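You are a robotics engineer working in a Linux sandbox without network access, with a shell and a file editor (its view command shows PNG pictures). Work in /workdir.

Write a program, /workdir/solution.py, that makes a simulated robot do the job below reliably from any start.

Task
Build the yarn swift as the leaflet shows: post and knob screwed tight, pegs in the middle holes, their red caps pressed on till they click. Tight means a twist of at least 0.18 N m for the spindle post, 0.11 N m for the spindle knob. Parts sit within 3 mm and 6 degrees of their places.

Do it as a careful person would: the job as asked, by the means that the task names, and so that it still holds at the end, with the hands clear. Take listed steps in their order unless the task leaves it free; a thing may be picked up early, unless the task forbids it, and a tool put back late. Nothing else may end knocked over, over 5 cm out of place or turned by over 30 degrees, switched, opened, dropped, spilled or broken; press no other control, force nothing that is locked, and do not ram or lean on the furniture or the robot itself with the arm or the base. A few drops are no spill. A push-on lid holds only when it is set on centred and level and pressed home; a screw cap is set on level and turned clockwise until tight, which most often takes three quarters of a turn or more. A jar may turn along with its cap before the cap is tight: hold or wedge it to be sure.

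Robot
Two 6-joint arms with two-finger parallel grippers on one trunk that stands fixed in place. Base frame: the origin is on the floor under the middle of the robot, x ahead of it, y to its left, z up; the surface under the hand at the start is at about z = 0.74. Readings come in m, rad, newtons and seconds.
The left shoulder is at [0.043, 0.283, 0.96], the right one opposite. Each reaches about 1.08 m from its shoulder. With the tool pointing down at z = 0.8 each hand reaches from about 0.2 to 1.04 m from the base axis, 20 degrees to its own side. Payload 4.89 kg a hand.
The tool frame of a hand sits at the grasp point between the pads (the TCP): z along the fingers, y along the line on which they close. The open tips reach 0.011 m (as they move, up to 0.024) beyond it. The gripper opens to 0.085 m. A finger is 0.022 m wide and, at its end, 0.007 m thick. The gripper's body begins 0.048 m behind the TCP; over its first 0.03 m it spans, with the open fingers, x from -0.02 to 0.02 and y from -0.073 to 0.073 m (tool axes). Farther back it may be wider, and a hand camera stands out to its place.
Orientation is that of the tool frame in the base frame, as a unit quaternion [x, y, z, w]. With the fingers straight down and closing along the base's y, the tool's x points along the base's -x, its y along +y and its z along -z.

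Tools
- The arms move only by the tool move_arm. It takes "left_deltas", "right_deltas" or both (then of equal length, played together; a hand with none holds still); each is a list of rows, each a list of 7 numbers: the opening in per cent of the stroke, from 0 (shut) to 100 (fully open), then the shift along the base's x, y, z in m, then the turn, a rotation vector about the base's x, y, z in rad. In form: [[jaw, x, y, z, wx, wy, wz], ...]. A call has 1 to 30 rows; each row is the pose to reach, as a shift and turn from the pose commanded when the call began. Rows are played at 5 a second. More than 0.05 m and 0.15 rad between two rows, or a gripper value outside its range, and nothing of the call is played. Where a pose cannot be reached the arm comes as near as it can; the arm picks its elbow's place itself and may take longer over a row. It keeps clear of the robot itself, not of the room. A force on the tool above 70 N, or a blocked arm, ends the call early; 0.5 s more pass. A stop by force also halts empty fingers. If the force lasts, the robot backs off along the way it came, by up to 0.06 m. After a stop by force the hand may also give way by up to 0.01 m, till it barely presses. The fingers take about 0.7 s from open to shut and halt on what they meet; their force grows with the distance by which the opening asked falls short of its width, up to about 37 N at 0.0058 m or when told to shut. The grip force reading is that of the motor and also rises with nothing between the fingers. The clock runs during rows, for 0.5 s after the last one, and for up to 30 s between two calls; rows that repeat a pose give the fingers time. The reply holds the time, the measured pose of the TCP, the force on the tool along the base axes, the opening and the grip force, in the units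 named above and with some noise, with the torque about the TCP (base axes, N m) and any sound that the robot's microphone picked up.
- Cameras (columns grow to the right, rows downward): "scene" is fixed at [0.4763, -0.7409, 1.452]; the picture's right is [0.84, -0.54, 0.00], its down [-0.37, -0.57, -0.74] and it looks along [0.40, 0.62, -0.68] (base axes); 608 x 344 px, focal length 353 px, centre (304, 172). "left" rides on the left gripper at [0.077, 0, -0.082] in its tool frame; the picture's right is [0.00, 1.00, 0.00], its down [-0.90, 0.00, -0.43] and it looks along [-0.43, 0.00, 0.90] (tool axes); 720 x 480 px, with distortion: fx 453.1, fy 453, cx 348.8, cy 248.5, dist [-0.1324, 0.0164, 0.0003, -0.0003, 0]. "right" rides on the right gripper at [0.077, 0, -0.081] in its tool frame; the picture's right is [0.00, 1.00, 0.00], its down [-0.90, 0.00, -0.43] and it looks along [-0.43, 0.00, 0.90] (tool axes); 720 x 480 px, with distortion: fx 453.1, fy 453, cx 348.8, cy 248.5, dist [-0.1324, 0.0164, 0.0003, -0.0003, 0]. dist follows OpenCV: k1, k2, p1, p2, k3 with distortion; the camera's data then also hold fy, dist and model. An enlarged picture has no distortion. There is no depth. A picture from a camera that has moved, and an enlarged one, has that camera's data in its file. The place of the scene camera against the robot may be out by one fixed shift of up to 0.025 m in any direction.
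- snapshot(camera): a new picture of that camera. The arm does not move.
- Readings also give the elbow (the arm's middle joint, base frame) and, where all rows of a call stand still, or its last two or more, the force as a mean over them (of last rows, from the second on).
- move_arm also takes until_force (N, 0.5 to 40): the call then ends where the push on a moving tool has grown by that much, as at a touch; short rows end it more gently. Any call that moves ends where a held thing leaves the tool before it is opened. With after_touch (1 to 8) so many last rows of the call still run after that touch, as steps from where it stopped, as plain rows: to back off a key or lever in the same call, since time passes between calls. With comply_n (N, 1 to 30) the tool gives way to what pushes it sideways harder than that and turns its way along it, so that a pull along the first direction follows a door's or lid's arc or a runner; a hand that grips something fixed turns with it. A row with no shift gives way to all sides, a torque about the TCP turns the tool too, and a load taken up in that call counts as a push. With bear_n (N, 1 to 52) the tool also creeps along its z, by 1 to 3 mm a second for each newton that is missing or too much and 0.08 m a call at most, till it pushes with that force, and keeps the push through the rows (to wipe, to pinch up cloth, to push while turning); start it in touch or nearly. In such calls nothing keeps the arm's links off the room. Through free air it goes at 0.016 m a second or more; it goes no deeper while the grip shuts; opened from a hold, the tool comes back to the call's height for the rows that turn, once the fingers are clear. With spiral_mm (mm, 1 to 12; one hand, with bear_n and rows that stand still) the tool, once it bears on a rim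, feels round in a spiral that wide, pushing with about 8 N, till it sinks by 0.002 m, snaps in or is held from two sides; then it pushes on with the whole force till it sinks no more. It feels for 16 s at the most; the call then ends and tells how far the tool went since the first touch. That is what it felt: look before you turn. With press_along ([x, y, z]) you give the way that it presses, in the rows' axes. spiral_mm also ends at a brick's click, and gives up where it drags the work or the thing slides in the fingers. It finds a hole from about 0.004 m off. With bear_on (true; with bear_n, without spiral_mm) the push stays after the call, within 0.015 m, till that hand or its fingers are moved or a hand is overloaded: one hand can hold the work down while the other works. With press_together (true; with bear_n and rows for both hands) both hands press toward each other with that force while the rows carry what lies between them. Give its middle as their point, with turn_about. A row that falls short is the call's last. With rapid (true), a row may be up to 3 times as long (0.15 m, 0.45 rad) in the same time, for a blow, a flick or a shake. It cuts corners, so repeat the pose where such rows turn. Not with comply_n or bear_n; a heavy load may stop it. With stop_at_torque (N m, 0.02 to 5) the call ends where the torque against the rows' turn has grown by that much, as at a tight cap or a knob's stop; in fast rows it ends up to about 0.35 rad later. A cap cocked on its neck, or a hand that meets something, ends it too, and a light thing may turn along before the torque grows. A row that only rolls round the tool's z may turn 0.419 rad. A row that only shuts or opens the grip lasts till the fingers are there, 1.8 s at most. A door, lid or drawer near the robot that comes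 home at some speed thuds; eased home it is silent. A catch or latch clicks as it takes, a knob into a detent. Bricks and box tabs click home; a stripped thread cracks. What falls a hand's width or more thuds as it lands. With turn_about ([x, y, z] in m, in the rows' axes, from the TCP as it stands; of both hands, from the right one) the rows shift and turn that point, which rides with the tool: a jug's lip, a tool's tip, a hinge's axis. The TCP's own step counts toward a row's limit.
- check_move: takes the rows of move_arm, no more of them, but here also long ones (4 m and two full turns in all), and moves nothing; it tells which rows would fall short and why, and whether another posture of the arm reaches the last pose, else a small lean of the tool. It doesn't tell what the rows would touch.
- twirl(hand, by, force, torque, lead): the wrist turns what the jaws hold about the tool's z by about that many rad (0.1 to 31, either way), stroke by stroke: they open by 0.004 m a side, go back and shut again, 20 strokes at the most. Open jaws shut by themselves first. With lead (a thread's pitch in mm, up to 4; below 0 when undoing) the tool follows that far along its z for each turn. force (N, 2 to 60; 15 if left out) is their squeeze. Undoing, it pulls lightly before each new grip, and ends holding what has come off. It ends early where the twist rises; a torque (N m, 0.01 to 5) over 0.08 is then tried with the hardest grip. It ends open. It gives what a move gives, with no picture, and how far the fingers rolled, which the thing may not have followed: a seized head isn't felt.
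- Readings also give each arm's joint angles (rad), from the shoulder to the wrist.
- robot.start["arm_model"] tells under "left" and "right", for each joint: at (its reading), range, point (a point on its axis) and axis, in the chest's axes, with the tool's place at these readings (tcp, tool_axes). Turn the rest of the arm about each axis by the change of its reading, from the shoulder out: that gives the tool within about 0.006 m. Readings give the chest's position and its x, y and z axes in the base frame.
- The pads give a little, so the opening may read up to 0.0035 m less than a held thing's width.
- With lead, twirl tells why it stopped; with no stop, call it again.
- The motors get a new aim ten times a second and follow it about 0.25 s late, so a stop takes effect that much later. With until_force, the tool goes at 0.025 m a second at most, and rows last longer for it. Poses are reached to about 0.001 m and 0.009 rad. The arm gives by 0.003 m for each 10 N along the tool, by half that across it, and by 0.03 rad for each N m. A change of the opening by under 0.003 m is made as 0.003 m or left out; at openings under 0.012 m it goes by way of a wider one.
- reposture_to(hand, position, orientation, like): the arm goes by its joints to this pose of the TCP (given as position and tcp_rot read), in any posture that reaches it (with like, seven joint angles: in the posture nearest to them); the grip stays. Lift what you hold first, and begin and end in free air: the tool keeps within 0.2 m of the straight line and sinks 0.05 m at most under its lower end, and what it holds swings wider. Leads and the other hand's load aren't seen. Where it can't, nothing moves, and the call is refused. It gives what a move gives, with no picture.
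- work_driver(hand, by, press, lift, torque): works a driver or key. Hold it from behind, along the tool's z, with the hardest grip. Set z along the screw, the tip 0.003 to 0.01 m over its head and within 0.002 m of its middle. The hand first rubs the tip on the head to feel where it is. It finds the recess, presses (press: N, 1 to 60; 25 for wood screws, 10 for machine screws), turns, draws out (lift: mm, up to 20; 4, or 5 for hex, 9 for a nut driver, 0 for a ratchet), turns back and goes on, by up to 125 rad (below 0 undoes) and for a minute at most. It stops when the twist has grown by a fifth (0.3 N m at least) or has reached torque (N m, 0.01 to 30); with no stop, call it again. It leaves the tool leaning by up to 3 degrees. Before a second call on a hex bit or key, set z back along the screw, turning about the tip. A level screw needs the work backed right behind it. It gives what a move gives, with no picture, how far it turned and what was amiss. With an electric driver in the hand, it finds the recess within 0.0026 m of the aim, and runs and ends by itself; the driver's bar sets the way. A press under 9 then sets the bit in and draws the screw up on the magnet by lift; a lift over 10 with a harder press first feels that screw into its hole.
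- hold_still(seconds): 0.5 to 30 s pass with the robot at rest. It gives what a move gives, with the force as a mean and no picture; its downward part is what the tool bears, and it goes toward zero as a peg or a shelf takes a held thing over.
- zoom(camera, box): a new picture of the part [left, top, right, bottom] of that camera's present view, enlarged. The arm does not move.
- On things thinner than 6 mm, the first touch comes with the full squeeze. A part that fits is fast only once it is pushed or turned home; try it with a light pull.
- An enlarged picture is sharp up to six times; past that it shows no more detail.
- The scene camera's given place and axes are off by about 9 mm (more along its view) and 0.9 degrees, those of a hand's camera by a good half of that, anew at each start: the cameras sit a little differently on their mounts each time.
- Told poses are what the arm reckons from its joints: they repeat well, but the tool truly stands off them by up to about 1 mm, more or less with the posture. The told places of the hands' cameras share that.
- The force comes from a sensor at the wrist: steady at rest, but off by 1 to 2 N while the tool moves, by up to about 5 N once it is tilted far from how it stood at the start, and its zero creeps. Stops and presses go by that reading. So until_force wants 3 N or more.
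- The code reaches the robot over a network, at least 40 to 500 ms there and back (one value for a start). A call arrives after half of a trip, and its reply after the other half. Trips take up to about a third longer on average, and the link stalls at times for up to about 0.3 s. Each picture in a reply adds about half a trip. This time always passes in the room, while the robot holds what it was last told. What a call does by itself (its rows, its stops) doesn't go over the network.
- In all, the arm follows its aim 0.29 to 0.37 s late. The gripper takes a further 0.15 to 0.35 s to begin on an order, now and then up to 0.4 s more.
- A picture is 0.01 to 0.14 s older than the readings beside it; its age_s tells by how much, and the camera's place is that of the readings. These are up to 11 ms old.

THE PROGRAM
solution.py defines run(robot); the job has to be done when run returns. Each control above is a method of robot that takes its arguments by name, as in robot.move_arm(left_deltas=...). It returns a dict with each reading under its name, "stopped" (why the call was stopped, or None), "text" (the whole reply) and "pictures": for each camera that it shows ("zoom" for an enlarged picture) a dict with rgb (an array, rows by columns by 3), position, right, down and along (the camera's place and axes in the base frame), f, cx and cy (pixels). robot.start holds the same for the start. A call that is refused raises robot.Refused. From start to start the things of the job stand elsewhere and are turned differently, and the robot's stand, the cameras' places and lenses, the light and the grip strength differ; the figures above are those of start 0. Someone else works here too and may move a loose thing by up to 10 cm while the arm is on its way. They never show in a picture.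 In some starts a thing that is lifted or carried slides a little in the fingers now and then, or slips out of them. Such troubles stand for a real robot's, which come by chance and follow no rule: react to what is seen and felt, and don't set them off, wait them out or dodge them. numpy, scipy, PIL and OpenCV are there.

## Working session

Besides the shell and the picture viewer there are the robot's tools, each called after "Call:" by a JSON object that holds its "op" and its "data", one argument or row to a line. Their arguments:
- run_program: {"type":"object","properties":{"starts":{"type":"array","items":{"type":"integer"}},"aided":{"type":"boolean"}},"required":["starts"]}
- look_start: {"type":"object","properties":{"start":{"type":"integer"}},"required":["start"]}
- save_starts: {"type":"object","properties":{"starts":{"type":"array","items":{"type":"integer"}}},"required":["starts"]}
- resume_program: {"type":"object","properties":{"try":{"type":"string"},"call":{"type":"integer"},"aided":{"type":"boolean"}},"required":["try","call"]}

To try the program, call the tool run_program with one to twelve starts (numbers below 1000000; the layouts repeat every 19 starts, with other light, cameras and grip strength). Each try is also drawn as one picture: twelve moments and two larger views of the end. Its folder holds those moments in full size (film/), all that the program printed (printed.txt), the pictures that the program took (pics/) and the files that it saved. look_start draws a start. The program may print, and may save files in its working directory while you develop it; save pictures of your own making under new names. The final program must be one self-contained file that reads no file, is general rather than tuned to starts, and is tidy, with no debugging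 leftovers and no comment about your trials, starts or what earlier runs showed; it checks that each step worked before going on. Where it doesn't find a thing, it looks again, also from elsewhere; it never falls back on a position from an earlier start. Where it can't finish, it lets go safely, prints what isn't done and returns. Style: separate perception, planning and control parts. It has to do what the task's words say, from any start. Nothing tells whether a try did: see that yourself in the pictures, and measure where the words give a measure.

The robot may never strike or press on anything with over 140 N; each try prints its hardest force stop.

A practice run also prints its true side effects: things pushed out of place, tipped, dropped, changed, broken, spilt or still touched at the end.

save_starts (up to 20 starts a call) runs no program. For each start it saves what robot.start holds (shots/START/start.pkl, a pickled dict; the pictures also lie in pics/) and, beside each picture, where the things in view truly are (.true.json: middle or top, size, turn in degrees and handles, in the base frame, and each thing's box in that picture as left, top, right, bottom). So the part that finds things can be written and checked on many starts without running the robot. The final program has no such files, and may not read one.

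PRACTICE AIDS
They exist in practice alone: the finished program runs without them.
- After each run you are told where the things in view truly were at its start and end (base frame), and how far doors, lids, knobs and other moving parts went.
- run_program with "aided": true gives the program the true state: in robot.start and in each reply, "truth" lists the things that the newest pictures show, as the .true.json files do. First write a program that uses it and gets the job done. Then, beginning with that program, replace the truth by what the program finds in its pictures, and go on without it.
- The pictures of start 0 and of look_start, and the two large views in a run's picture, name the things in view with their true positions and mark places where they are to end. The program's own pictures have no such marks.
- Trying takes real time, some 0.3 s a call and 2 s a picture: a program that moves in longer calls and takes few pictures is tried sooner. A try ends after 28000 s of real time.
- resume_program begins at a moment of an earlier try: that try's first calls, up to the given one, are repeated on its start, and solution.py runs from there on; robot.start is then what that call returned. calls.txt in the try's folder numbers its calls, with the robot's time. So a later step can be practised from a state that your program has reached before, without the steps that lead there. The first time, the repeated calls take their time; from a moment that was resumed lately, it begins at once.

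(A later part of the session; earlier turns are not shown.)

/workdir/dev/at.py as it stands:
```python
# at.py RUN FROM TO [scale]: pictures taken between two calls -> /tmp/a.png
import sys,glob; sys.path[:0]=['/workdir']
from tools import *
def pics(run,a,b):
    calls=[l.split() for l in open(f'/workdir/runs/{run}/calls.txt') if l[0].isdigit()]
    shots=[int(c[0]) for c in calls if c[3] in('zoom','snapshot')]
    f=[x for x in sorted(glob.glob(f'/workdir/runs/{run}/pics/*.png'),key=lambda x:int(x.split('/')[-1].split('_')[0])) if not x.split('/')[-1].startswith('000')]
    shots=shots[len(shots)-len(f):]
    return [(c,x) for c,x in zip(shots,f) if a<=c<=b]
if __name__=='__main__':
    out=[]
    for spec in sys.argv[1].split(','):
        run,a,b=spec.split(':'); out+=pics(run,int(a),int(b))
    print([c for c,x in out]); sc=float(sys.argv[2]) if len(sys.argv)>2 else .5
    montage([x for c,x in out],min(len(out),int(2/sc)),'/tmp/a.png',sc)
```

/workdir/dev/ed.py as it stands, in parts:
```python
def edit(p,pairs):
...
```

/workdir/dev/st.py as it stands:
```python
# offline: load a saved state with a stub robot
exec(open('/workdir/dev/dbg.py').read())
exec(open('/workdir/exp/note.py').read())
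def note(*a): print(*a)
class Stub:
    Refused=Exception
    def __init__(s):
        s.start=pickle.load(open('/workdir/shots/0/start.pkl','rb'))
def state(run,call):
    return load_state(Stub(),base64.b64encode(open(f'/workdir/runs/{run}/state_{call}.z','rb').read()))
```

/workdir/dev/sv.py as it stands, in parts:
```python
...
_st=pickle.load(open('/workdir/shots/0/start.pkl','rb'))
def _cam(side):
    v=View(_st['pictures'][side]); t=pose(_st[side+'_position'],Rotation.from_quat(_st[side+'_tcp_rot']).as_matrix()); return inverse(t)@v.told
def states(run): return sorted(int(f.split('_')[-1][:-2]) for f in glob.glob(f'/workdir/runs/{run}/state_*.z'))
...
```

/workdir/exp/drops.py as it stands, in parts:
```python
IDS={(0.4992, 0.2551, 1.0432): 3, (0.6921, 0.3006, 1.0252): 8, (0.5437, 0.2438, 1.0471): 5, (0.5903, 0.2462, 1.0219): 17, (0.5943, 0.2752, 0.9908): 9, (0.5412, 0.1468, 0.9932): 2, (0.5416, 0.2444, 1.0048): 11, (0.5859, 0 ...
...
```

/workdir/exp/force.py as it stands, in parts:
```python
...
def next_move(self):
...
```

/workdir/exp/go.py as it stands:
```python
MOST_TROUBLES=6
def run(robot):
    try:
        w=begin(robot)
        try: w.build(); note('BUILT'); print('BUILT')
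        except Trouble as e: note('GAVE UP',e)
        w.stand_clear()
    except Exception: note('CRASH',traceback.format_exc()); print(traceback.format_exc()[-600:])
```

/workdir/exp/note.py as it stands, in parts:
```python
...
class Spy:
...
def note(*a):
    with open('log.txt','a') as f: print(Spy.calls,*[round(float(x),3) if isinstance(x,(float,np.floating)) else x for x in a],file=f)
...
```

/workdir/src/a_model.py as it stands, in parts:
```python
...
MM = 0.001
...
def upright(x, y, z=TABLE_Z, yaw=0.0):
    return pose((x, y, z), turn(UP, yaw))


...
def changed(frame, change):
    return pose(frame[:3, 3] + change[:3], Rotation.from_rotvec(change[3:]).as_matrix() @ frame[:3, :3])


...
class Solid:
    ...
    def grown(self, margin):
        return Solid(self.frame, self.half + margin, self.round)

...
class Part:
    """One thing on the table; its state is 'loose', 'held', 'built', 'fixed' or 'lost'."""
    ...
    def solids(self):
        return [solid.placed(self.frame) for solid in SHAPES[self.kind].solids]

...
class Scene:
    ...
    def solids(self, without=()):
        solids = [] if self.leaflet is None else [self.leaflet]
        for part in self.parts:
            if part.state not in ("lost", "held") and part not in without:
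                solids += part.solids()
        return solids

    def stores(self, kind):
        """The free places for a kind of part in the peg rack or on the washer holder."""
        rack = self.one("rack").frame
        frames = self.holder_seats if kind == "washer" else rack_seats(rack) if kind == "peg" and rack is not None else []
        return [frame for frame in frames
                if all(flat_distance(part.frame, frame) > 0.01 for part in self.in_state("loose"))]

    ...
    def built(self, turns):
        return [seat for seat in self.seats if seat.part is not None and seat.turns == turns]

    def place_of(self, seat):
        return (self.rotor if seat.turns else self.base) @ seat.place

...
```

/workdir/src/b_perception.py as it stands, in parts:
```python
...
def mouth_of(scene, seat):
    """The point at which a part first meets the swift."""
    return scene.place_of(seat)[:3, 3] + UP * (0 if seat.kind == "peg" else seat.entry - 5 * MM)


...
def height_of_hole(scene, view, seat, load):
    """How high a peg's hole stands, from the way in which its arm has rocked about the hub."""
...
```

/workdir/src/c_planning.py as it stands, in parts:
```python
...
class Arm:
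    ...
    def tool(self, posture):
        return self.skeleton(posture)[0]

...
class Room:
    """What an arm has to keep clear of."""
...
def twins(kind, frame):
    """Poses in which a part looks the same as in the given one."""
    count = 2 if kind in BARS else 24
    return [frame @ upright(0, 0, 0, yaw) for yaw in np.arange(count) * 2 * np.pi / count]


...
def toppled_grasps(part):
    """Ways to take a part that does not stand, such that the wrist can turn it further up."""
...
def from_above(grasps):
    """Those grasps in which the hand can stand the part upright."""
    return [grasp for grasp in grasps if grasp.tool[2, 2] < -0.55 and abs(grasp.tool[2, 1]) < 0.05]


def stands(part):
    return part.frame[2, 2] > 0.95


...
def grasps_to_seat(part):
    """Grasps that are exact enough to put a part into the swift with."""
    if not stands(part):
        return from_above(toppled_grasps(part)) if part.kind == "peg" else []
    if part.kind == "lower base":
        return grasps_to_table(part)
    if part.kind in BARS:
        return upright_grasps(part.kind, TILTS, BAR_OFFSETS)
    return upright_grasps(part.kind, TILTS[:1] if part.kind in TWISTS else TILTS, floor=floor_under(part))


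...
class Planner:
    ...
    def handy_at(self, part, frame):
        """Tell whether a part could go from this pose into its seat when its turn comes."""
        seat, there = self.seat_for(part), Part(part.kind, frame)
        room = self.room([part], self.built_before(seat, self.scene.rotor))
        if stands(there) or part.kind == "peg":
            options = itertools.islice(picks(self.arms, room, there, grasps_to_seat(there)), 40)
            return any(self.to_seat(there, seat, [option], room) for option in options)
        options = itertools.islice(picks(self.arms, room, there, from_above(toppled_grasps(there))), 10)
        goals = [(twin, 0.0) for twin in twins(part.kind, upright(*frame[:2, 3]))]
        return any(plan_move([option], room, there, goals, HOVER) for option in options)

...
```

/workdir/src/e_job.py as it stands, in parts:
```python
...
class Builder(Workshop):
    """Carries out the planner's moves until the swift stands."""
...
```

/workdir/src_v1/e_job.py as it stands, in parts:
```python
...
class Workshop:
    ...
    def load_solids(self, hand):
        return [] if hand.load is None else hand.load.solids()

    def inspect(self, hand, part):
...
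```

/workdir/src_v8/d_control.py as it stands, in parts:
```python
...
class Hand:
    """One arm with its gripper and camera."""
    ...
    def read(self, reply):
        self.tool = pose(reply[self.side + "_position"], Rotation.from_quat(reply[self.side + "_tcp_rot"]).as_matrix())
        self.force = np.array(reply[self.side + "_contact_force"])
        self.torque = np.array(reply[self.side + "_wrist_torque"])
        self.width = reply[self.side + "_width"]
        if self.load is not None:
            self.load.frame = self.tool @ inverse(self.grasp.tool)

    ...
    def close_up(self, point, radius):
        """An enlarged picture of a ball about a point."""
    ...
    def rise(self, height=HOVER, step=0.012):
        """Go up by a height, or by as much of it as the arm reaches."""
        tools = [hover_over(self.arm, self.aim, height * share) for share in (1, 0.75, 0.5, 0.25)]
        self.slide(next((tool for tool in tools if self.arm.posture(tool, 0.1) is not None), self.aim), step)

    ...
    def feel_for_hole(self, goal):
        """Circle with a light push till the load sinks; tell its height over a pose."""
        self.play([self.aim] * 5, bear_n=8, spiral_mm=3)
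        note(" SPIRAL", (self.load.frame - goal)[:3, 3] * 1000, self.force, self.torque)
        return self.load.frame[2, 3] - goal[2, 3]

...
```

```bash
cd /workdir && for f in $(grep -l "PICK peg" runs/0[345]*/log.txt); do awk -v f=$f '/PICK peg/ && / 0\.7[45]\]/ {p=14; print "== " f} p>0 && !/check|firm|slid\?|swift|inspect|down|STATE/ {print substr($0,1,140)} p>0{p--}' $f; done | grep -v "^== .*049_start3" | head -120
```

```text
== runs/030_start3/log.txt
539 PICK peg seat right 0.0 0.825 [0.7  0.02 0.75] [ 0.71  1.23  0.68 -0.38 -0.72 -1.03]
545  closed 14.8 [2.8 0.1 1.9]
547 in hand peg [ 0.69  0.57 -0.    0.   -0.84 -2.43] 0.459 135
547    SLID
547 TROUBLE there is no free way for the right arm
553  lowered [0.96 0.29 9.74] [2.6 0.6 1.8] [-0.1   0.26 -0.05]
554  SPIRAL [23.95 -0.73  1.83] [2.4 0.5 1.1] [-0.1   0.17 -0.05]
555   HEARD thud
== runs/037_start1/log.txt
636 PICK peg seat right 0.0 1.029 [1.   0.   0.75] [ 0.41  1.37  0.52  0.5  -0.35 -2.58]
643  closed 14.3 [0.3 0.  1.3]
646 in hand peg [ 0.6   0.14 -0.    0.   -2.76 -3.73] 0.984 127
651 in hand peg [-0.02 -1.06 -0.   -0.    0.86 -0.94] 0.936 125
653 seat peg [-0.57 -0.06  0.46] 1.0 98
656  lowered [0.64 0.16 3.9 ] [ 2.1 -0.2  2.8] [ 0.18 -0.08  0.21]
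661 TROUBLE the peg is not seen in its seat
== runs/037_start3/log.txt
554 PICK peg seat right 0.0 0.721 [ 0.65 -0.26  0.75] [ 0.16  0.98  1.05 -0.56 -0.22 -0.33]
562  closed 14.4 [-0.8 -0.6  1.4]
565 in hand peg [  0.12   0.07   0.     0.02  -2.83 -16.35] 0.977 133
569 in hand peg [ 0.58 -0.1   0.   -0.    1.03 -3.77] 0.94 134
571 seat peg [ 1.01  0.15 -0.7 ] 1.0 100
574  lowered [0.28 0.01 2.78] [2.7 1.2 1.4] [-0.17  0.38 -0.11]
579 PICK lower arm seat left 2.22 2.404 [ 0.71 -0.04  0.81] [-0.21  0.9   1.04  0.    0.   -1.23]
== runs/037_start3/log.txt
589 PICK peg by left 0.0 0.967 [0.74 0.07 0.75] [-0.04  1.13  0.85 -0.55 -0.61 -0.75]
595  closed 14.8 [ 0.8 -0.6  0.5]
598 in hand peg [ 0.56  0.07  0.    0.   -0.12 -8.84] 0.957 138
603 in hand peg [ 0.91  0.53 -0.   -0.    1.93 -0.87] 0.986 142
605  lowered [ 0.07 -0.16  0.08] [0.5 0.4 0.4] [-0.04  0.08  0.01]
607 PICK lower arm seat left 2.22 2.502 [ 0.72 -0.04  0.81] [-0.66  0.77  1.28  0.    0.    1.88]
613  dragged None [-0.5  0.5  1.4]
== runs/047_start8/log.txt
582 PICK peg by right 0.0 1.197 [ 0.93 -0.19  0.75] [0.06 0.97 1.43 0.59 0.13 2.95]
588 TROUBLE something is in the way to the peg
== runs/048_start7/log.txt
603 PICK peg by right 0.0 0.284 [0.71 0.16 0.75] [ 0.55  1.02  1.02 -0.   -0.   -0.47]
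609  closed 14.3 [-0.1 -0.1  0.8]
612 in hand peg [ 0.34 -0.35 -0.    0.   -1.83 -0.95] 0.978 92
615 in hand peg [-0.13 -0.55  0.    0.   -0.18  1.69] 0.96 99
617  lowered [ 0.31 -0.62  0.1 ] [-0.3 -0.2  0.9] [ 0.   -0.02  0.04]
== runs/048_start7/log.txt
619 PICK peg seat left 0.0 0.709 [0.75 0.21 0.75] [-0.36  0.81  1.69  0.28  0.54  2.07]
628  closed 14.3 [-1.   0.4  2. ]
631 in hand peg [  0.12   0.16  -0.     0.01  -1.31 -17.47] 0.977 128
635 in hand peg [ 0.45 -1.01 -0.    0.    4.28  3.44] 0.913 127
637 seat peg [ 0.39 -0.1  -0.2 ] 0.955 134
640  lowered [0.05 0.67 0.53] [-3.6  0.3  1.9] [0.07 0.   0.17]
642 in hand peg [-0.03 -0.41 -0.    0.    5.4   2.74] 0.968 95
646 TROUBLE there is no way to take the peg
== runs/049_start2/log.txt
575 PICK peg by right 1.6 2.84 [ 0.73 -0.2   0.75] [ 0.12  0.77  1.52  0.    0.   -0.92]
581  closed 14.4 [-0.5  0.6 -0.3]
584 in hand peg [ 0.53 -0.42 -0.    0.    0.07  6.4 ] 0.939 180
587 in hand peg [-0.05  0.35  0.    0.    1.14 -0.85] 0.923 181
589  lowered [ 0.37 -0.02 -0.2 ] [-0.8  0.7  0.7] [-0.12 -0.08  0.02]
591 PICK lower arm seat left 2.22 2.488 [ 0.73 -0.08  0.81] [-0.7   0.9   1.05  0.    0.    1.79]
599  dragged None [ 0.7  0.4 -1.3]
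== runs/049_start2/log.txt
602 PICK peg seat right 0.0 0.997 [ 0.79 -0.42  0.75] [-0.27  0.83  2.07  0.78  0.19 -0.19]
610  closed 14.4 [0.7 0.8 0. ]
613 in hand peg [-0.16 -0.08 -0.   -0.    0.26  7.82] 0.966 207
618 in hand peg [-0.36 -0.31 -0.    0.   -3.18  1.61] 0.84 213
620 seat peg [-0.5 -1.5  0. ] 0.0 5
620 TROUBLE the seat of the peg is not where it was
625  lowered [0.43 0.12 0.07] [1.2 0.4 0.3] [-0.12  0.03 -0.06]
== runs/049_start2/log.txt
647 PICK peg seat right 0.0 1.351 [ 0.79 -0.42  0.75] [-0.26  0.78  2.04  0.68  0.17  2.94]
654  closed 14.4 [ 1.1  0.5 -0.4]
657 in hand peg [ 0.58 -0.08  0.   -0.   -0.24  4.11] 1.0 128
663 in hand peg [-0.48  0.29 -0.    0.    0.24  0.93] 0.976 125
665 seat peg [-0.47 -0.05  0.4 ] 1.0 101
668  lowered [-0.    0.16  0.6 ] [ 1.2  0.6 -0.3] [-0.15  0.1  -0.05]
670 in hand peg [-0.39  0.07 -0.   -0.   -1.41  0.33] 0.957 93
674 PICK cap seat right 0.0 0.523 [ 0.72 -0.27  0.74] [0.03 0.72 1.63 0.   0.   0.03]
594 PICK peg by right 1.6 2.447 [ 0.8  -0.22  0.75] [ 0.03  0.81  1.56  0.26  0.14 -0.49]
600  closed 14.8 [-0.3  0.8  0.5]
603 in hand peg [ 0.1   0.76 -0.   -0.    0.21  2.71] 0.99 205
606 in hand peg [ 0.14  0.07  0.   -0.   -0.81  1.14] 0.995 203
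608  lowered [0.05 0.21 0.04] [0.8 0.3 0.8] [-0.03  0.1   0.  ]
610 PICK peg seat right 0.0 0.38 [ 0.85 -0.39  0.75] [-0.18  0.84  1.86  0.69  0.12 -0.14]
616  closed 14.4 [2.3 1.  1.6]
619 in hand peg [ 0.26  0.15 -0.    0.   -0.7  12.43] 0.929 155
623 in hand peg [-0.04  0.25  0.    0.    1.58  2.59] 0.909 165
625 seat peg [-2.   -2.75  0.  ] 0.0 0
625 TROUBLE the seat of the peg is not where it was
629  lowered [ 0.52 -0.27  0.  ] [2.3 0.9 2.1] [-0.12  0.34 -0.09]
650 PICK peg seat right 0.8 1.188 [ 0.85 -0.39  0.75] [-0.2   0.86  1.95  0.79  0.14 -0.14]
656  closed 14.4 [2.6 1.  1.2]
659 in hand peg [ 0.53 -0.02 -0.   -0.    0.93 13.92] 0.965 170
663 in hand peg [-0.22  0.22  0.   -0.   -1.09  2.09] 0.861 180
665 seat peg [-0.5  -0.25  0.  ] 0.0 3
665 TROUBLE the seat of the peg is not where it was
669  lowered [ 0.15 -0.2  -0.47] [2.2 0.8 1.8] [-0.1   0.35 -0.11]
690 PICK peg seat right 0.0 1.382 [ 0.85 -0.39  0.75] [-0.18  0.84  1.86  0.69  0.12 -0.14]
696  closed 14.4 [1.8 0.4 1.5]
699 in hand peg [-0.    0.15  0.    0.01 -1.38 16.15] 0.895 152
703 in hand peg [ 0.06 -0.09  0.    0.    1.3   1.17] 0.928 152
705 seat peg [-3. -3.  0.] 0.0 0
705 TROUBLE the seat of the peg is not where it was
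709  lowered [0.55 0.05 0.02] [2.4 0.9 1.6] [-0.12  0.27 -0.1 ]
730 PICK peg seat right 0.8 2.19 [ 0.85 -0.39  0.75] [-0.2   0.86  1.95  0.79  0.14 -0.14]
736  closed 14.4 [2.  0.5 1.8]
739 in hand peg [ 0.67 -0.61  0.    0.    0.35 22.48] 0.933 149
743 in hand peg [0.13 0.12 0.   0.01 2.91 0.77] 0.884 155
745 seat peg [-0.5 -0.5  0. ] 0.0 0
745 TROUBLE the seat of the peg is not where it was
749  lowered [ 0.49  0.01 -0.26] [2.  0.8 1.8] [-0.1   0.34 -0.1 ]
770 PICK peg seat right 0.0 2.384 [ 0.85 -0.39  0.75] [-0.18  0.84  1.86  0.69  0.12 -0.14]
776  closed 14.4 [1.6 0.5 1.8]
779 in hand peg [ 0.2  -0.01  0.    0.   -1.06 14.  ] 0.955 154
783 in hand peg [ 0.01  0.19 -0.    0.    2.53  3.53] 0.935 155
785 seat peg [-1.5 -2.5  0. ] 0.0 0
785 TROUBLE the seat of the peg is not where it was
785 GAVE UP the job does not get on
789  lowered [ 0.36 -0.2   0.21] [1.9 0.5 2. ] [-0.08  0.26 -0.07]
```

```bash
cd /workdir && cat > /tmp/e6.py <<'EOF'
exec(open('/workdir/dev/ed.py').read())
edit('src/c_planning.py',[
('''        return from_above(toppled_grasps(part)) if part.kind == "peg" else []
''','''        return []
'''),
('''        if stands(there) or part.kind == "peg":
''','''        if stands(there):
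'''),
('''        goals = [(twin, 0.0) for twin in twins(part.kind, upright(*frame[:2, 3]))]
''','''        places = self.scene.stores("peg") if part.kind == "peg" else [upright(*frame[:2, 3])]
        goals = [(twin, 0.0) for place in places for twin in twins(part.kind, place)]
'''),
])
edit('src/d_control.py',[
('bear_n=8, spiral_mm=3)','bear_n=8, spiral_mm=3, press_along=[0.0, 0.0, -1.0])'),
])
EOF
python3 /tmp/e6.py; cat dev/topple.py
```

```text
# planning-only: a part lies toppled somewhere when its turn comes.  topple.py N KIND:PITCH:ROLL ...   (N may be a list a,b,c)
exec(open('/workdir/dev/plan.py').read().split("def work")[0])
exec('def play'+open('/workdir/dev/sim.py').read().split('def play')[1].split('def job')[0])
def setup(kind,pitch,roll,n):
    rng=np.random.default_rng(n+len(kind)*1000); i=int(rng.integers(19)); s=scene_of(i); P=Planner(s,[Arm('left'),Arm('right')])
    s.site=s.base=s.rotor=P.choose_site(); target=[x for x in s.seats if x.kind==kind][-1]
    for seat in s.seats[:s.seats.index(target)]:
        s.fill(seat,next(p for p in s.all_of(seat.kind) if p.state=='loose')); seat.fast=True
    for p in s.in_state('loose'):
        if any(clearance(placed_spheres(p.kind,p.frame),q.solids())<.02 for q in s.in_state('built')): p.state='lost'
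    part=next(p for p in s.all_of(kind) if p.state!='built'); o=part.frame[:2,3].copy(); part.state='loose'
    for _ in range(6000):
        xy=o+(s.base[:2,3]-o)*rng.uniform()*(n<100)+rng.normal(size=2)*(.045 if n<200 else .12); f=resting(kind,*xy,rng.uniform(0,6.3),pitch,roll); sp=placed_spheres(kind,f)
        g=clearance(sp,s.solids([part]))
        if g>.0005 and (n%3 and n//100!=1 or g<.003) and sp[:,0].min()>s.table_edge and sp[:,0].max()<1.1: break
    part.frame=f; return P,part,i
def work(a):
    P,part,i=setup(*a); s=P.scene; f=part.frame; t=time.time(); ok,out=play(P,9,part)
    print(*a,'L',i,f[:2,3].round(2),f'{time.time()-t:.0f}s',' | '.join(out),flush=True)
    return ok,draw(s.parts,s.leaflet,s.table_edge,f'{a[0]} {a[3]}')
if __name__=='__main__' and 'topple' in sys.argv[0]:
    from multiprocessing import Pool
    N=[int(x) for x in sys.argv[1].split(',') if x] if ',' in sys.argv[1] else range(int(sys.argv[1]))
    jobs=[(k,float(p),float(r),n) for spec in sys.argv[2:] for k,p,r in [spec.split(':')] for n in N]
    with Pool(2) as Q: r=Q.map(work,jobs,1)
    bad=[im for ok,im in r if not ok]; print(len(bad),'bad of',len(r))
    if bad: montage(bad[:12],min(3,len(bad)),'/tmp/a.png')
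```

```bash
cd /workdir && time timeout 570 python3 dev/topple.py 0,1,2,3,4,5,6,7,8,9,10,11,12,13,100,101,102,103,200,201,202,203,204,205 peg:1.5708:0
```

```text
peg 1.5708 0.0 1 L 6 [ 0.92 -0.3 ] 3s peg by 0.0>0.0 | peg by 0.8>0.8 | seat
peg 1.5708 0.0 2 L 8 [ 0.88 -0.08] 5s peg by 0.0>0.0 | peg by 0.6>1.0 | seat
peg 1.5708 0.0 0 L 14 [ 0.82 -0.24] 9s cap by 0.0>0.0 | peg by 0.8>0.8 | peg by 0.8>0.8 | seat
peg 1.5708 0.0 3 L 18 [ 0.9  -0.21] 7s spin | peg by 0.3>0.3 | spin | peg by 0.8>0.8 | seat
peg 1.5708 0.0 5 L 10 [ 1.03 -0.23] 1s peg by 0.6>1.0 | seat
peg 1.5708 0.0 4 L 6 [ 0.78 -0.19] 7s cap by 0.0>0.0 | spin | peg by 0.6>1.0 | spin | seat
peg 1.5708 0.0 7 L 18 [ 0.94 -0.22] 3s peg by 0.0>0.0 | peg by 0.8>0.8 | seat
peg 1.5708 0.0 8 L 15 [ 0.86 -0.33] 1s peg by 0.6>1.0 | seat
peg 1.5708 0.0 9 L 5 [ 0.79 -0.24] 3s peg by 0.0>0.0 | peg by 0.8>0.8 | seat
peg 1.5708 0.0 10 L 18 [ 1.01 -0.17] 2s spin | peg by 0.6>1.0 | spin | seat
peg 1.5708 0.0 11 L 17 [ 0.88 -0.19] 3s peg by 0.0>0.0 | peg by 0.8>0.8 | seat
peg 1.5708 0.0 12 L 11 [ 0.86 -0.35] 3s peg by 0.0>0.0 | peg by 0.6>1.0 | seat
peg 1.5708 0.0 6 L 2 [ 0.85 -0.07] 19s cap by 0.1>0.1 | TOW(knob [-0.04 -0.02]) 8s | peg by 0.3>0.3 | TOW(knob [0.04 0.02]) | peg by 0.6>1.0 | seat
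peg 1.5708 0.0 13 L 16 [ 0.88 -0.34] 4s peg by 0.0>0.0 | peg by 0.7>0.9 | seat
peg 1.5708 0.0 100 L 12 [ 0.93 -0.21] 3s peg by 0.3>0.3 | peg by 0.8>0.8 | seat
peg 1.5708 0.0 101 L 6 [ 0.87 -0.36] 8s cap by 0.0>0.0 | peg NUDGE[0.05 0.  ] 0.0>0.0 | peg by 0.3>0.3 | peg by 0.6>1.0 | seat
peg 1.5708 0.0 103 L 9 [ 0.81 -0.14] 1s peg by 0.6>1.0 | seat
peg 1.5708 0.0 200 L 13 [ 0.84 -0.23] 6s spin | peg by 0.0>0.0 | cap by 0.7>0.7 | spin | peg by 0.6>1.0 | seat
peg 1.5708 0.0 201 L 18 [ 0.7  -0.19] 16s cap by 0.0>0.0 | TOW(knob [-0.03  0.03]) | peg by 0.0>0.0 | TOW(knob [ 0.03 -0.03]) | peg by 0.6>1.0 | seat
peg 1.5708 0.0 202 L 16 [ 1.02 -0.41] 3s peg by 0.6>0.6 | peg by 0.6>1.0 | seat
peg 1.5708 0.0 203 L 16 [ 0.72 -0.26] 1s peg by 0.6>1.0 | seat
peg 1.5708 0.0 204 L 9 [ 0.74 -0.2 ] 3s peg by 0.8>0.8 | peg by 0.6>1.0 | seat
peg 1.5708 0.0 205 L 8 [ 1.07 -0.14] 3s peg by 0.3>0.3 | peg by 0.6>1.0 | seat
peg 1.5708 0.0 102 L 17 [ 0.99 -0.27] 105s cap by 0.0>0.0 43s | cap by 0.3>0.3 53s | peg NUDGE[ 0.05 -0.02] 0.3>0.3 | peg by 0.7>0.7 | peg by 0.8>0.8 | seat
0 bad of 24
real	2m23.828s
user	3m42.329s
sys	0m0.121s
```

```bash
cd /workdir && cat > exp/p54.py <<'EOF'
PLAN={0:[('cap',2,(.06,0,.87))],16:[('upper base',2,.4)],2:[('peg',3,.5)],7:[('peg',2,.3)],8:[('washer',1,(.09,.785,.80))],11:[('spacer',1,(.09,.785,.80)),('peg',4,.7)]}
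FORCE={0:[('nudge','lower base',1,'post')]}
PROBED=(3,4,6,9,5,12)
def me(w): return IDS.get(tuple(w.link.robot.start['left_position']))
_start_peg=Builder.start_peg; _probed=set()
def start_peg(self,hand,seat,goal,bias):
    if me(self) in PROBED and seat not in _probed:
        _probed.add(seat)
        for b in (.75,-.05,1.2,-.5):
            note('PROBE',b,len(self.scene.built(True))-4); _start_peg(self,hand,seat,goal,b*MM); hand.rise(9.5*MM,2*MM)
        note('REAL')
    aim=_start_peg(self,hand,seat,goal,bias)
    if me(self) in PROBED and aim is not None:
        for h0,h in ((11.5,7),(7,3)):
            hand.lower(aim,h0*MM,h*MM)
            note('DEEPER',h); height_of_hole(self.scene,hand.close_up(mouth_of(self.scene,seat),.03),seat,[s.grown(MM) for s in hand.load.solids()])
        global PEG_NEXT; PEG_NEXT=3*MM
    return aim
Builder.start_peg=start_peg
_lower=Hand.lower; PEG_NEXT=None
def lower(self,goal,start,end):
    global PEG_NEXT
    if PEG_NEXT is not None: start,PEG_NEXT=PEG_NEXT,None
    return _lower(self,goal,start,end)
Hand.lower=lower
_co=Builder.carry_out
def carry_out(self,move):
    if Spy.t>2300: raise RuntimeError('time cap')
    return _co(self,move)
Builder.carry_out=carry_out
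EOF
./build.sh exp/note.py exp/drops.py exp/force.py exp/p54.py exp/go.py
cat dev/first.py | head -30; cat > /tmp/t5.py <<'EOF'
# smoke test of the peg procedure with a fake robot
exec(open('/workdir/dev/sv.py').read())
import traceback
w=state('049_start9',[s for s in states('049_start9')][-1])
print([ (s.kind,s.fast) for s in w.scene.seats][-8:])
EOF
python3 /tmp/t5.py; ls runs/049_start5/*.z | tr '\n' ' '; grep -n "PICK peg" runs/049_start5/log.txt
```

```text
# offline first look: first.py RUN...
exec(open('/workdir/dev/sv.py').read())
def job(run):
    global note
    w=state(run,states(run)[0]); n=[]; note=lambda *a:n.append(' '.join(str(round(x,2)) if isinstance(x,float) else str(x) for x in a))
    vs=[v for v in views(run,0,states(run)[0],w) if v.lens.any()]
    s=Scene(); t=time.time(); s.leaflet=find_leaflet(vs); find_fixtures(s,vs,[p.frame for p in w.scene.all_of('washer')]); find_lost(s,vs)
    odd=[(p.kind,None if p.frame is None else p.frame[2,:3].round(1)) for p in s.parts if p.frame is None or (p.frame[2,2]<.99 and p.kind!='post')]
    return f'== {run} {len(vs)} views {time.time()-t:.0f}s ODD {odd}\n'+'\n'.join(x for x in n if 'other' in x and 'post' not in x)
if __name__=='__main__':
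    from multiprocessing import Pool
    with Pool(2) as P: print('\n'.join(P.map(job,sys.argv[1:],1)))
[('peg', True), ('peg', True), ('peg', True), ('peg', True), ('cap', True), ('cap', True), ('cap', True), ('cap', True)]
runs/049_start5/state_114.z runs/049_start5/state_137.z runs/049_start5/state_155.z runs/049_start5/state_228.z runs/049_start5/state_246.z runs/049_start5/state_275.z runs/049_start5/state_294.z runs/049_start5/state_316.z runs/049_start5/state_342.z runs/049_start5/state_361.z runs/049_start5/state_432.z runs/049_start5/state_441.z runs/049_start5/state_466.z runs/049_start5/state_475.z runs/049_start5/state_489.z runs/049_start5/state_514.z runs/049_start5/state_52.z runs/049_start5/state_537.z runs/049_start5/state_561.z runs/049_start5/state_585.z runs/049_start5/state_603.z runs/049_start5/state_621.z runs/049_start5/state_639.z runs/049_start5/state_660.z runs/049_start5/state_680.z runs/049_start5/state_701.z runs/049_start5/state_723.z runs/049_start5/state_77.z runs/049_start5/state_95.z 226:441 PICK peg seat right 0.0 0.219 [ 0.75 -0.34  0.76] [-0.07  0.68  1.51  0.    0.   -0.07]
249:475 PICK peg seat right 0.0 0.252 [ 0.8  -0.34  0.76] [-0.07  0.78  1.32  0.    0.   -0.07]
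275:514 PICK peg seat right 0.0 0.186 [ 0.85 -0.34  0.76] [-0.06  0.89  1.11  0.    0.   -0.06]
290:537 PICK peg seat right 0.0 0.398 [ 0.9  -0.34  0.76] [-0.06  1.03  0.85  0.    0.   -0.06]
305:561 PICK peg seat right 0.0 0.444 [ 0.8  -0.34  0.76] [-0.07  0.78  1.32  0.    0.    0.46]
```

```bash
cd /workdir && cat > dev/fake.py <<'EOF'
# smoke test with a fake robot: fake.py RUN CALL [exp files]; perception results are forced to "as expected"
exec(open('/workdir/dev/sv.py').read())
import traceback
run,call=sys.argv[1],int(sys.argv[2])
for f in sys.argv[3:]: exec(open(f).read())
class Fake:
    Refused=ZeroDivisionError
    def __init__(s,w):
        s.start=dict(_st); s.w=w; s.tool={k:h.aim.copy() for k,h in w.hands.items()}; s.width={k:.085 for k in s.tool}; s.heard=''
    def reply(s):
        r=dict(stopped=None,heard=s.heard,text='',time_s=0); s.heard=''
        for k,t in s.tool.items():
            r.update({k+'_position':t[:3,3]+np.random.randn(3)*.0003,k+'_tcp_rot':Rotation.from_matrix(t[:3,:3]).as_quat(),k+'_contact_force':[0,0,0],k+'_wrist_torque':[0,0,0],k+'_width':s.width[k]})
        return r
    def move_arm(s,**k):
        for side in s.tool:
            if side+'_deltas' in k:
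                rows=np.array(k[side+'_deltas']); assert len(rows)<=30
                s.tool[side]=changed(s.tool[side],rows[-1,1:]); s.width[side]=rows[-1,0]*.00085+.008
        return s.reply()
    def pic(s,side):
        p=dict(_st['pictures'][side]); f=s.tool[side]@_cam(side); p.update(position=f[:3,3],right=f[:3,0],down=f[:3,1],along=f[:3,2]); return p
    def snapshot(s,camera): return dict(pictures={camera:s.pic(camera)})
    def zoom(s,camera,box): return dict(pictures={'zoom':s.pic(camera)})
w=state(run,call); w.link.robot=Fake(w)
for h in w.hands.values(): h.read(w.link.robot.reply())
locate_part=lambda scene,views,part:part.frame
locate_load=lambda views,part,*a:part.frame
locate_seat=lambda scene,view,seat,load:scene.place_of(seat)
refit_swift=lambda *a:True
m=w.planner.next_move(); w.carry_out(m); print('done',m.part.kind,m.part.state)
EOF
sed -i 's/^PROBED=.*/PROBED=(3,4,6,9,5,12)/' exp/p54.py; sed 's/^PROBED=.*/PROBED=(0,)/' exp/p54.py > /tmp/p54.py; python3 dev/fake.py 049_start5 441 exp/drops.py exp/force.py /tmp/p54.py 2>&1 | cut -c1-120 | tail -40
```

```text
PROBE 0.75 -2
  line up 0.08468332258111325 0.02489505837845779
  hole [-1.53  0.44 -0.45] 0.035856573705179286 251
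 lowered [-0.97 -0.53 11.47] [0 0 0] [0 0 0]
  hole [-0.17  0.6   0.54] 0.05263157894736842 209
 START PEG 0.75 dip -0.9903105425702607 r 1.6312479630264562
PROBE -0.05 -2
  line up -0.05977406800015969 -0.23277081608509748
  hole [-1.4   0.06 -5.17] 0.036290322580645164 248
 lowered [-0.76  0.29 11.15] [0 0 0] [0 0 0]
  hole [-1.05 -0.51 -1.61] 0.046296296296296294 216
 START PEG -0.05 dip -3.559231635958282 r -0.007823944187786775
PROBE 1.2 -2
  line up -0.5844773800293978 0.12743610070121017
  line up -0.009255605267916389 -0.4098030476561235
  hole [-0.93 -1.05 -2.76] 0.0411522633744856 243
 lowered [-0.73  0.05 11.96] [0 0 0] [0 0 0]
  hole [ 0.85 -0.66 -0.88] 0.05392156862745098 204
 START PEG 1.2 dip -1.8792795760750325 r 1.455634907632769
PROBE -0.5 -2
  line up 0.16697786606252316 -0.2899401894302939
  hole [-2.67  1.87  0.94] 0.043478260869565216 253
 lowered [-0.11 -0.22 11.74] [0 0 0] [0 0 0]
  hole [-0.42 -1.26 -6.08] 0.05829596412556054 223
 START PEG -0.5 dip 7.019913080246742 r -0.2514541435808169
REAL
  line up 0.520897587173191 -0.20615974053465475
  line up 0.021827575629131943 0.01903911762531353
  hole [ 0.07  0.4  -5.45] 0.04132231404958678 242
 lowered [ 0.31 -0.25 11.38] [0 0 0] [0 0 0]
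  hole [0.32 0.23 0.59] 0.045662100456621 219
 START PEG 0.35 dip -6.036727491497085 r 0.44562376502836687
 lowered [0.32 0.31 7.68] [0 0 0] [0 0 0]
DEEPER 7
  hole [ 2.47 -1.69 -2.65] 0.07291666666666667 192
 lowered [-0.25 -0.33  2.64] [0 0 0] [0 0 0]
DEEPER 3
  hole [ 2.23 -1.71 -3.83] 0.049723756906077346 181
 lowered [-0.09 -0.26  0.07] [0 0 0] [0 0 0]
done peg built
```

Call:
{"op": "run_program", "data": {
  "starts": [3,4,6,9,5,12,0,16,2,7,8,11],
  "aided": true
}}

```text
start 3: the program ran to its end; ended at 1494 s after 832 calls; force stops 0; side effects: none; picture: runs/054_start3/film.png
truly, at the start (base frame, m): 
truly, at the end (base frame, m): studded foot bar middle [0.724, -0.044, 0.756], turned 45.0 degrees; cross foot bar middle [0.723, -0.044, 0.751], turned 136.0 degrees; swift arm middle [0.723, -0.044, 0.824], turned -136.0 degrees; swift arm middle [0.723, -0.044, 0.824], turned -46.0 degrees; brass washer middle [0.724, -0.044, 0.834], turned -122.0 degrees; yarn peg middle [0.622, -0.14, 0.866], turned -76.0 degrees; yarn peg middle [0.82, -0.145, 0.867], turned -75.0 degrees; yarn peg middle [0.626, 0.058, 0.865], turned -61.0 degrees; yarn peg middle [0.825, 0.053, 0.866], turned -62.0 degrees; spindle post middle [0.724, -0.044, 0.804], turned 19.0 degrees; spindle knob middle [0.724, -0.044, 0.849], turned 72.0 degrees; peg cap middle [0.626, 0.058, 0.917], turned -150.0 degrees; peg cap middle [0.622, -0.14, 0.918], turned -67.0 degrees; peg cap middle [0.82, -0.145, 0.919], turned 35.0 degrees; peg cap middle [0.825, 0.053, 0.918], turned 30.0 degrees
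BUILT

start 4: the program ran to its end; ended at 1516 s after 824 calls; force stops 0; side effects: none; picture: runs/054_start4/film.png
truly, at the start (base frame, m): 
truly, at the end (base frame, m): studded foot bar middle [0.729, -0.117, 0.756], turned -118.0 degrees; cross foot bar middle [0.729, -0.117, 0.751], turned 152.0 degrees; swift arm middle [0.729, -0.117, 0.824], turned -119.0 degrees; swift arm middle [0.73, -0.117, 0.824], turned -29.0 degrees; brass washer middle [0.729, -0.117, 0.834], turned -121.0 degrees; yarn peg middle [0.662, -0.239, 0.866], turned -74.0 degrees; yarn peg middle [0.607, -0.05, 0.867], turned -59.0 degrees; yarn peg middle [0.853, -0.185, 0.866], turned -89.0 degrees; yarn peg middle [0.797, 0.006, 0.866], turned -73.0 degrees; spindle post middle [0.729, -0.117, 0.804], turned -9.0 degrees; spindle knob middle [0.729, -0.117, 0.849], turned -137.0 degrees; peg cap middle [0.853, -0.185, 0.917], turned -101.0 degrees; peg cap middle [0.608, -0.05, 0.919], turned -3.0 degrees; peg cap middle [0.662, -0.239, 0.918], turned -104.0 degrees; peg cap middle [0.797, 0.006, 0.918], turned 123.0 degrees
BUILT

start 6: the program ran to its end; ended at 1942 s after 887 calls; force stops 0; side effects: none; picture: runs/054_start6/film.png
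truly, at the start (base frame, m): 
truly, at the end (base frame, m): studded foot bar middle [0.726, -0.119, 0.756], turned 63.0 degrees; cross foot bar middle [0.726, -0.119, 0.751], turned -26.0 degrees; swift arm middle [0.726, -0.119, 0.824], turned 62.0 degrees; swift arm middle [0.726, -0.119, 0.824], turned -28.0 degrees; brass washer middle [0.726, -0.119, 0.834], turned -118.0 degrees; yarn peg middle [0.662, -0.243, 0.866], turned -88.0 degrees; yarn peg middle [0.791, 0.005, 0.866], turned -72.0 degrees; yarn peg middle [0.849, -0.185, 0.867], turned -88.0 degrees; yarn peg middle [0.602, -0.053, 0.865], turned -73.0 degrees; spindle post middle [0.726, -0.119, 0.804], turned 157.0 degrees; spindle knob middle [0.726, -0.119, 0.849], turned 16.0 degrees; peg cap middle [0.602, -0.052, 0.917], turned -79.0 degrees; peg cap middle [0.849, -0.185, 0.919], turned 126.0 degrees; peg cap middle [0.662, -0.243, 0.918], turned 165.0 degrees; peg cap middle [0.791, 0.005, 0.918], turned -86.0 degrees
Looking again: the knob could not be gripped
BUILT

start 9: the program ran to its end; ended at 2224 s after 983 calls; force stops 0; side effects: sw peg0 on the floor; sw peg1 on the floor; picture: runs/054_start9/film.png
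truly, at the start (base frame, m): 
truly, at the end (base frame, m): studded foot bar middle [0.723, -0.032, 0.756], turned 68.0 degrees; cross foot bar middle [0.723, -0.032, 0.751], turned -21.0 degrees; swift arm middle [0.724, -0.033, 0.824], turned -120.0 degrees; swift arm middle [0.723, -0.033, 0.824], turned -29.0 degrees; brass washer middle [0.723, -0.032, 0.834], turned -123.0 degrees; yarn peg middle [0.392, -0.779, 0.008], turned -21.0 degrees; yarn peg middle [0.2, 0.214, 0.008], turned -163.0 degrees; yarn peg middle [0.846, -0.1, 0.866], turned -16.0 degrees; yarn peg middle [0.875, 0.133, 0.748], turned 118.0 degrees; spindle knob middle [0.723, -0.032, 0.849], turned -34.0 degrees; peg cap middle [0.69, 0.238, 0.75], turned -85.0 degrees; peg cap middle [0.69, 0.09, 0.75], turned 52.0 degrees; peg cap middle [0.881, -0.157, 0.75], turned -44.0 degrees; peg cap middle [0.841, -0.42, 0.75], turned -106.0 degrees
Looking again: the peg is not seen in its seat
Looking again: there is no way to take the peg
Looking again: there is no way to take the peg
Looking again: there is no way to take the peg
Looking again: there is no way to take the peg
Looking again: there is no way to take the peg
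Looking again: there is no way to take the peg

start 5: the program ran to its end; ended at 1472 s after 848 calls; force stops 0; side effects: none; picture: runs/054_start5/film.png
truly, at the start (base frame, m): 
truly, at the end (base frame, m): studded foot bar middle [0.727, -0.1, 0.756], turned 61.0 degrees; cross foot bar middle [0.727, -0.1, 0.751], turned -28.0 degrees; swift arm middle [0.727, -0.1, 0.824], turned 61.0 degrees; swift arm middle [0.727, -0.1, 0.824], turned -29.0 degrees; brass washer middle [0.727, -0.1, 0.834], turned -121.0 degrees; yarn peg middle [0.659, -0.223, 0.866], turned -89.0 degrees; yarn peg middle [0.604, -0.033, 0.865], turned -59.0 degrees; yarn peg middle [0.849, -0.168, 0.867], turned -74.0 degrees; yarn peg middle [0.794, 0.022, 0.866], turned -75.0 degrees; spindle post middle [0.727, -0.1, 0.804], turned 156.0 degrees; spindle knob middle [0.727, -0.1, 0.849], turned 169.0 degrees; peg cap middle [0.603, -0.033, 0.917], turned 32.0 degrees; peg cap middle [0.849, -0.167, 0.919], turned 18.0 degrees; peg cap middle [0.659, -0.223, 0.918], turned -174.0 degrees; peg cap middle [0.794, 0.022, 0.918], turned -173.0 degrees
BUILT

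start 12: the program ran to its end; ended at 2439 s after 1280 calls; force stops 0; side effects: none; picture: runs/054_start12/film.png
truly, at the start (base frame, m): 
truly, at the end (base frame, m): studded foot bar middle [0.715, 0.0, 0.756], turned 43.0 degrees; cross foot bar middle [0.714, 0.0, 0.751], turned 133.0 degrees; swift arm middle [0.715, 0.0, 0.824], turned -138.0 degrees; swift arm middle [0.715, 0.0, 0.824], turned -49.0 degrees; brass washer middle [0.715, 0.0, 0.834], turned -117.0 degrees; yarn peg middle [0.613, -0.095, 0.866], turned -124.0 degrees; yarn peg middle [0.807, -0.105, 0.866], turned -78.0 degrees; yarn peg middle [0.819, 0.095, 0.866], turned -126.0 degrees; spindle knob middle [0.715, 0.0, 0.849], turned 23.0 degrees; peg cap middle [0.819, 0.095, 0.918], turned -33.0 degrees; peg cap middle [0.613, -0.095, 0.918], turned -60.0 degrees; peg cap middle [0.807, -0.105, 0.918], turned 116.0 degrees
Looking again: the seat of the cap is not where it was
Looking again: something fell
Traceback (most recent call last):
  File "solution.py", line 2983, in run
    try: w.build(); note('BUILT'); print('BUILT')
         ~~~~~~~^^
  File "solution.py", line 2813, in build
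    self.carry_out(move)
    ~~~~~~~~~~~~~~^^^^^^
  File "solution.py", line 2976, in carry_out
    if Spy.t>2300: raise RuntimeError('time cap')
                   ^^^^^^^^^^^^^^^^^^^^^^^^^^^^^^
RuntimeError: time cap

start 0: the program ran to its end; ended at 2469 s after 1009 calls; force stops 0; side effects: sw peg1 on the floor; picture: runs/054_start0/film.png
truly, at the start (base frame, m): 
truly, at the end (base frame, m): studded foot bar middle [0.73, -0.08, 0.756], turned -114.0 degrees; cross foot bar middle [0.73, -0.08, 0.751], turned 157.0 degrees; swift arm middle [0.73, -0.08, 0.824], turned -113.0 degrees; swift arm middle [0.73, -0.08, 0.824], turned -21.0 degrees; brass washer middle [0.73, -0.08, 0.834], turned -104.0 degrees; yarn peg middle [0.676, -0.209, 0.866], turned -67.0 degrees; yarn peg middle [0.691, 0.121, 0.747], turned 0.0 degrees; yarn peg middle [0.784, 0.05, 0.866], turned -36.0 degrees; spindle knob middle [0.73, -0.08, 0.849], turned 29.0 degrees; peg cap middle [0.915, 0.022, 0.751], turned -27.0 degrees; peg cap middle [0.719, -0.231, 0.75], turned -120.0 degrees; peg cap middle [0.705, -0.314, 0.751], turned -142.0 degrees; peg cap middle [0.81, -0.24, 0.75], turned 107.0 degrees
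Looking again: the spacer is not where it was
Looking again: the cap left the left hand
Looking again: the cap does not sit right between the fingers
Looking again: the cap is not seen in its seat
Looking again: something fell
Looking again: something is in the way of the peg
Traceback (most recent call last):
  File "solution.py", line 2983, in run
    try: w.build(); note('BUILT'); print('BUILT')
         ~~~~~~~^^
  File "solution.py", line 2813, in build
    self.carry_out(move)
    ~~~~~~~~~~~~~~^^^^^^
  File "solution.py", line 2976, in carry_out
    if Spy.t>2300: raise RuntimeError('time cap')
                   ^^^^^^^^^^^^^^^^^^^^^^^^^^^^^^
RuntimeError: time cap

start 16: the program ran to its end; ended at 1487 s after 737 calls; force stops 0; side effects: none; picture: runs/054_start16/film.png
truly, at the start (base frame, m): 
truly, at the end (base frame, m): studded foot bar middle [0.736, -0.102, 0.756], turned 65.0 degrees; cross foot bar middle [0.736, -0.102, 0.751], turned -24.0 degrees; swift arm middle [0.736, -0.102, 0.824], turned -114.0 degrees; swift arm middle [0.736, -0.102, 0.824], turned -23.0 degrees; brass washer middle [0.736, -0.103, 0.834], turned -115.0 degrees; yarn peg middle [0.68, -0.231, 0.866], turned -69.0 degrees; yarn peg middle [0.608, -0.047, 0.867], turned -8.0 degrees; yarn peg middle [0.865, -0.158, 0.866], turned -99.0 degrees; yarn peg middle [0.793, 0.026, 0.866], turned -55.0 degrees; spindle post middle [0.736, -0.102, 0.804], turned 158.0 degrees; spindle knob middle [0.736, -0.102, 0.849], turned 163.0 degrees; peg cap middle [0.608, -0.047, 0.918], turned 17.0 degrees; peg cap middle [0.865, -0.158, 0.918], turned -16.0 degrees; peg cap middle [0.68, -0.23, 0.918], turned -70.0 degrees; peg cap middle [0.793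, 0.026, 0.918], turned 72.0 degrees
Looking again: a call was refused: row 1 steps farther than a row can; nothing moved
Looking again: the upper base lies another way
BUILT

start 2: the program ran to its end; ended at 1592 s after 739 calls; force stops 0; side effects: none; picture: runs/054_start2/film.png
truly, at the start (base frame, m): 
truly, at the end (base frame, m): studded foot bar middle [0.736, -0.081, 0.756], turned 66.0 degrees; cross foot bar middle [0.736, -0.081, 0.751], turned 157.0 degrees; swift arm middle [0.737, -0.081, 0.824], turned -113.0 degrees; swift arm middle [0.737, -0.081, 0.824], turned -22.0 degrees; brass washer middle [0.737, -0.081, 0.834], turned -113.0 degrees; yarn peg middle [0.682, -0.209, 0.866], turned -83.0 degrees; yarn peg middle [0.792, 0.048, 0.866], turned -144.0 degrees; yarn peg middle [0.867, -0.134, 0.866], turned -82.0 degrees; yarn peg middle [0.608, -0.028, 0.867], turned -80.0 degrees; spindle post middle [0.736, -0.081, 0.804], turned 160.0 degrees; spindle knob middle [0.736, -0.081, 0.849], turned 22.0 degrees; peg cap middle [0.608, -0.028, 0.919], turned 131.0 degrees; peg cap middle [0.682, -0.209, 0.918], turned 135.0 degrees; peg cap middle [0.867, -0.134, 0.917], turned -43.0 degrees; peg cap middle [0.792, 0.048, 0.918], turned -162.0 degrees
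Looking again: the peg left the right hand
BUILT

start 7: the program ran to its end; ended at 2007 s after 837 calls; force stops 0; side effects: none; picture: runs/054_start7/film.png
truly, at the start (base frame, m): 
truly, at the end (base frame, m): studded foot bar middle [0.732, -0.08, 0.756], turned 62.0 degrees; cross foot bar middle [0.731, -0.08, 0.751], turned 152.0 degrees; swift arm middle [0.732, -0.079, 0.824], turned 61.0 degrees; swift arm middle [0.732, -0.079, 0.824], turned -29.0 degrees; brass washer middle [0.731, -0.08, 0.834], turned -131.0 degrees; yarn peg middle [0.664, -0.202, 0.866], turned -89.0 degrees; yarn peg middle [0.854, -0.148, 0.867], turned -75.0 degrees; yarn peg middle [0.8, 0.043, 0.866], turned -89.0 degrees; yarn peg middle [0.609, -0.011, 0.865], turned -59.0 degrees; spindle post middle [0.732, -0.08, 0.804], turned -25.0 degrees; spindle knob middle [0.732, -0.08, 0.849], turned 77.0 degrees; peg cap middle [0.609, -0.011, 0.917], turned 28.0 degrees; peg cap middle [0.664, -0.202, 0.918], turned -95.0 degrees; peg cap middle [0.854, -0.148, 0.919], turned 67.0 degrees; peg cap middle [0.8, 0.043, 0.918], turned -6.0 degrees
Looking again: the lower base is not where it was
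Looking again: the upper base left the right hand
Looking again: the peg left the right hand
Looking again: the cap left the right hand
BUILT

start 8: the program ran to its end; ended at 1644 s after 723 calls; force stops 0; side effects: none; picture: runs/054_start8/film.png
truly, at the start (base frame, m): 
truly, at the end (base frame, m): studded foot bar middle [0.737, -0.097, 0.756], turned -120.0 degrees; cross foot bar middle [0.736, -0.097, 0.751], turned -30.0 degrees; swift arm middle [0.737, -0.097, 0.824], turned -120.0 degrees; swift arm middle [0.737, -0.097, 0.824], turned -32.0 degrees; brass washer middle [0.737, -0.097, 0.834], turned -123.0 degrees; yarn peg middle [0.666, -0.218, 0.866], turned -90.0 degrees; yarn peg middle [0.618, -0.024, 0.865], turned -62.0 degrees; yarn peg middle [0.856, -0.17, 0.867], turned -76.0 degrees; yarn peg middle [0.808, 0.023, 0.866], turned -60.0 degrees; spindle post middle [0.737, -0.097, 0.804], turned 145.0 degrees; spindle knob middle [0.737, -0.097, 0.849], turned -111.0 degrees; peg cap middle [0.617, -0.024, 0.917], turned -106.0 degrees; peg cap middle [0.666, -0.218, 0.918], turned -69.0 degrees; peg cap middle [0.856, -0.17, 0.919], turned -126.0 degrees; peg cap middle [0.808, 0.023, 0.918], turned 79.0 degrees
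Looking again: the washer left the left hand
BUILT

start 11: the program ran to its end; ended at 889 s after 378 calls; force stops 0; side effects: none; picture: runs/054_start11/film.png
truly, at the start (base frame, m): 
truly, at the end (base frame, m): 
Looking again: the spacer left the left hand
Looking again: the lower arm met something
Looking again: a call was refused: row 1 steps farther than a row can; nothing moved
Looking again: a call was refused: row 1 steps farther than a row can; nothing moved
Looking again: a call was refused: row 1 steps farther than a row can; nothing moved
Looking again: a call was refused: row 1 steps farther than a row can; nothing moved
Looking again: a call was refused: row 1 steps farther than a row can; nothing moved
ped := self.play([self.arm.tool(posture) for posture in way[first:first + 20]]):
                  ~~~~~~~~~^^^^^^^^^^^^^^^^^^^^^^^^^^^^^^^^^^^^^^^^^^^^^^^^^^^^^^^^^^^^^^^
  File "solution.py", line 2200, in play
    return self.arrive(self.link.call("move_arm", **self.rows(tools), **options), tools, "bear_n" in options)
                       ~~~~~~~~~~~~~~^^^^^^^^^^^^^^^^^^^^^^^^^^^^^^^^^^^^^^^^^^^
  File "solution.py", line 2110, in call
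    raise Trouble(f"a call was refused: {refusal}") from refusal
<run_path>.Trouble: a call was refused: row 1 steps farther than a row can; nothing moved
```

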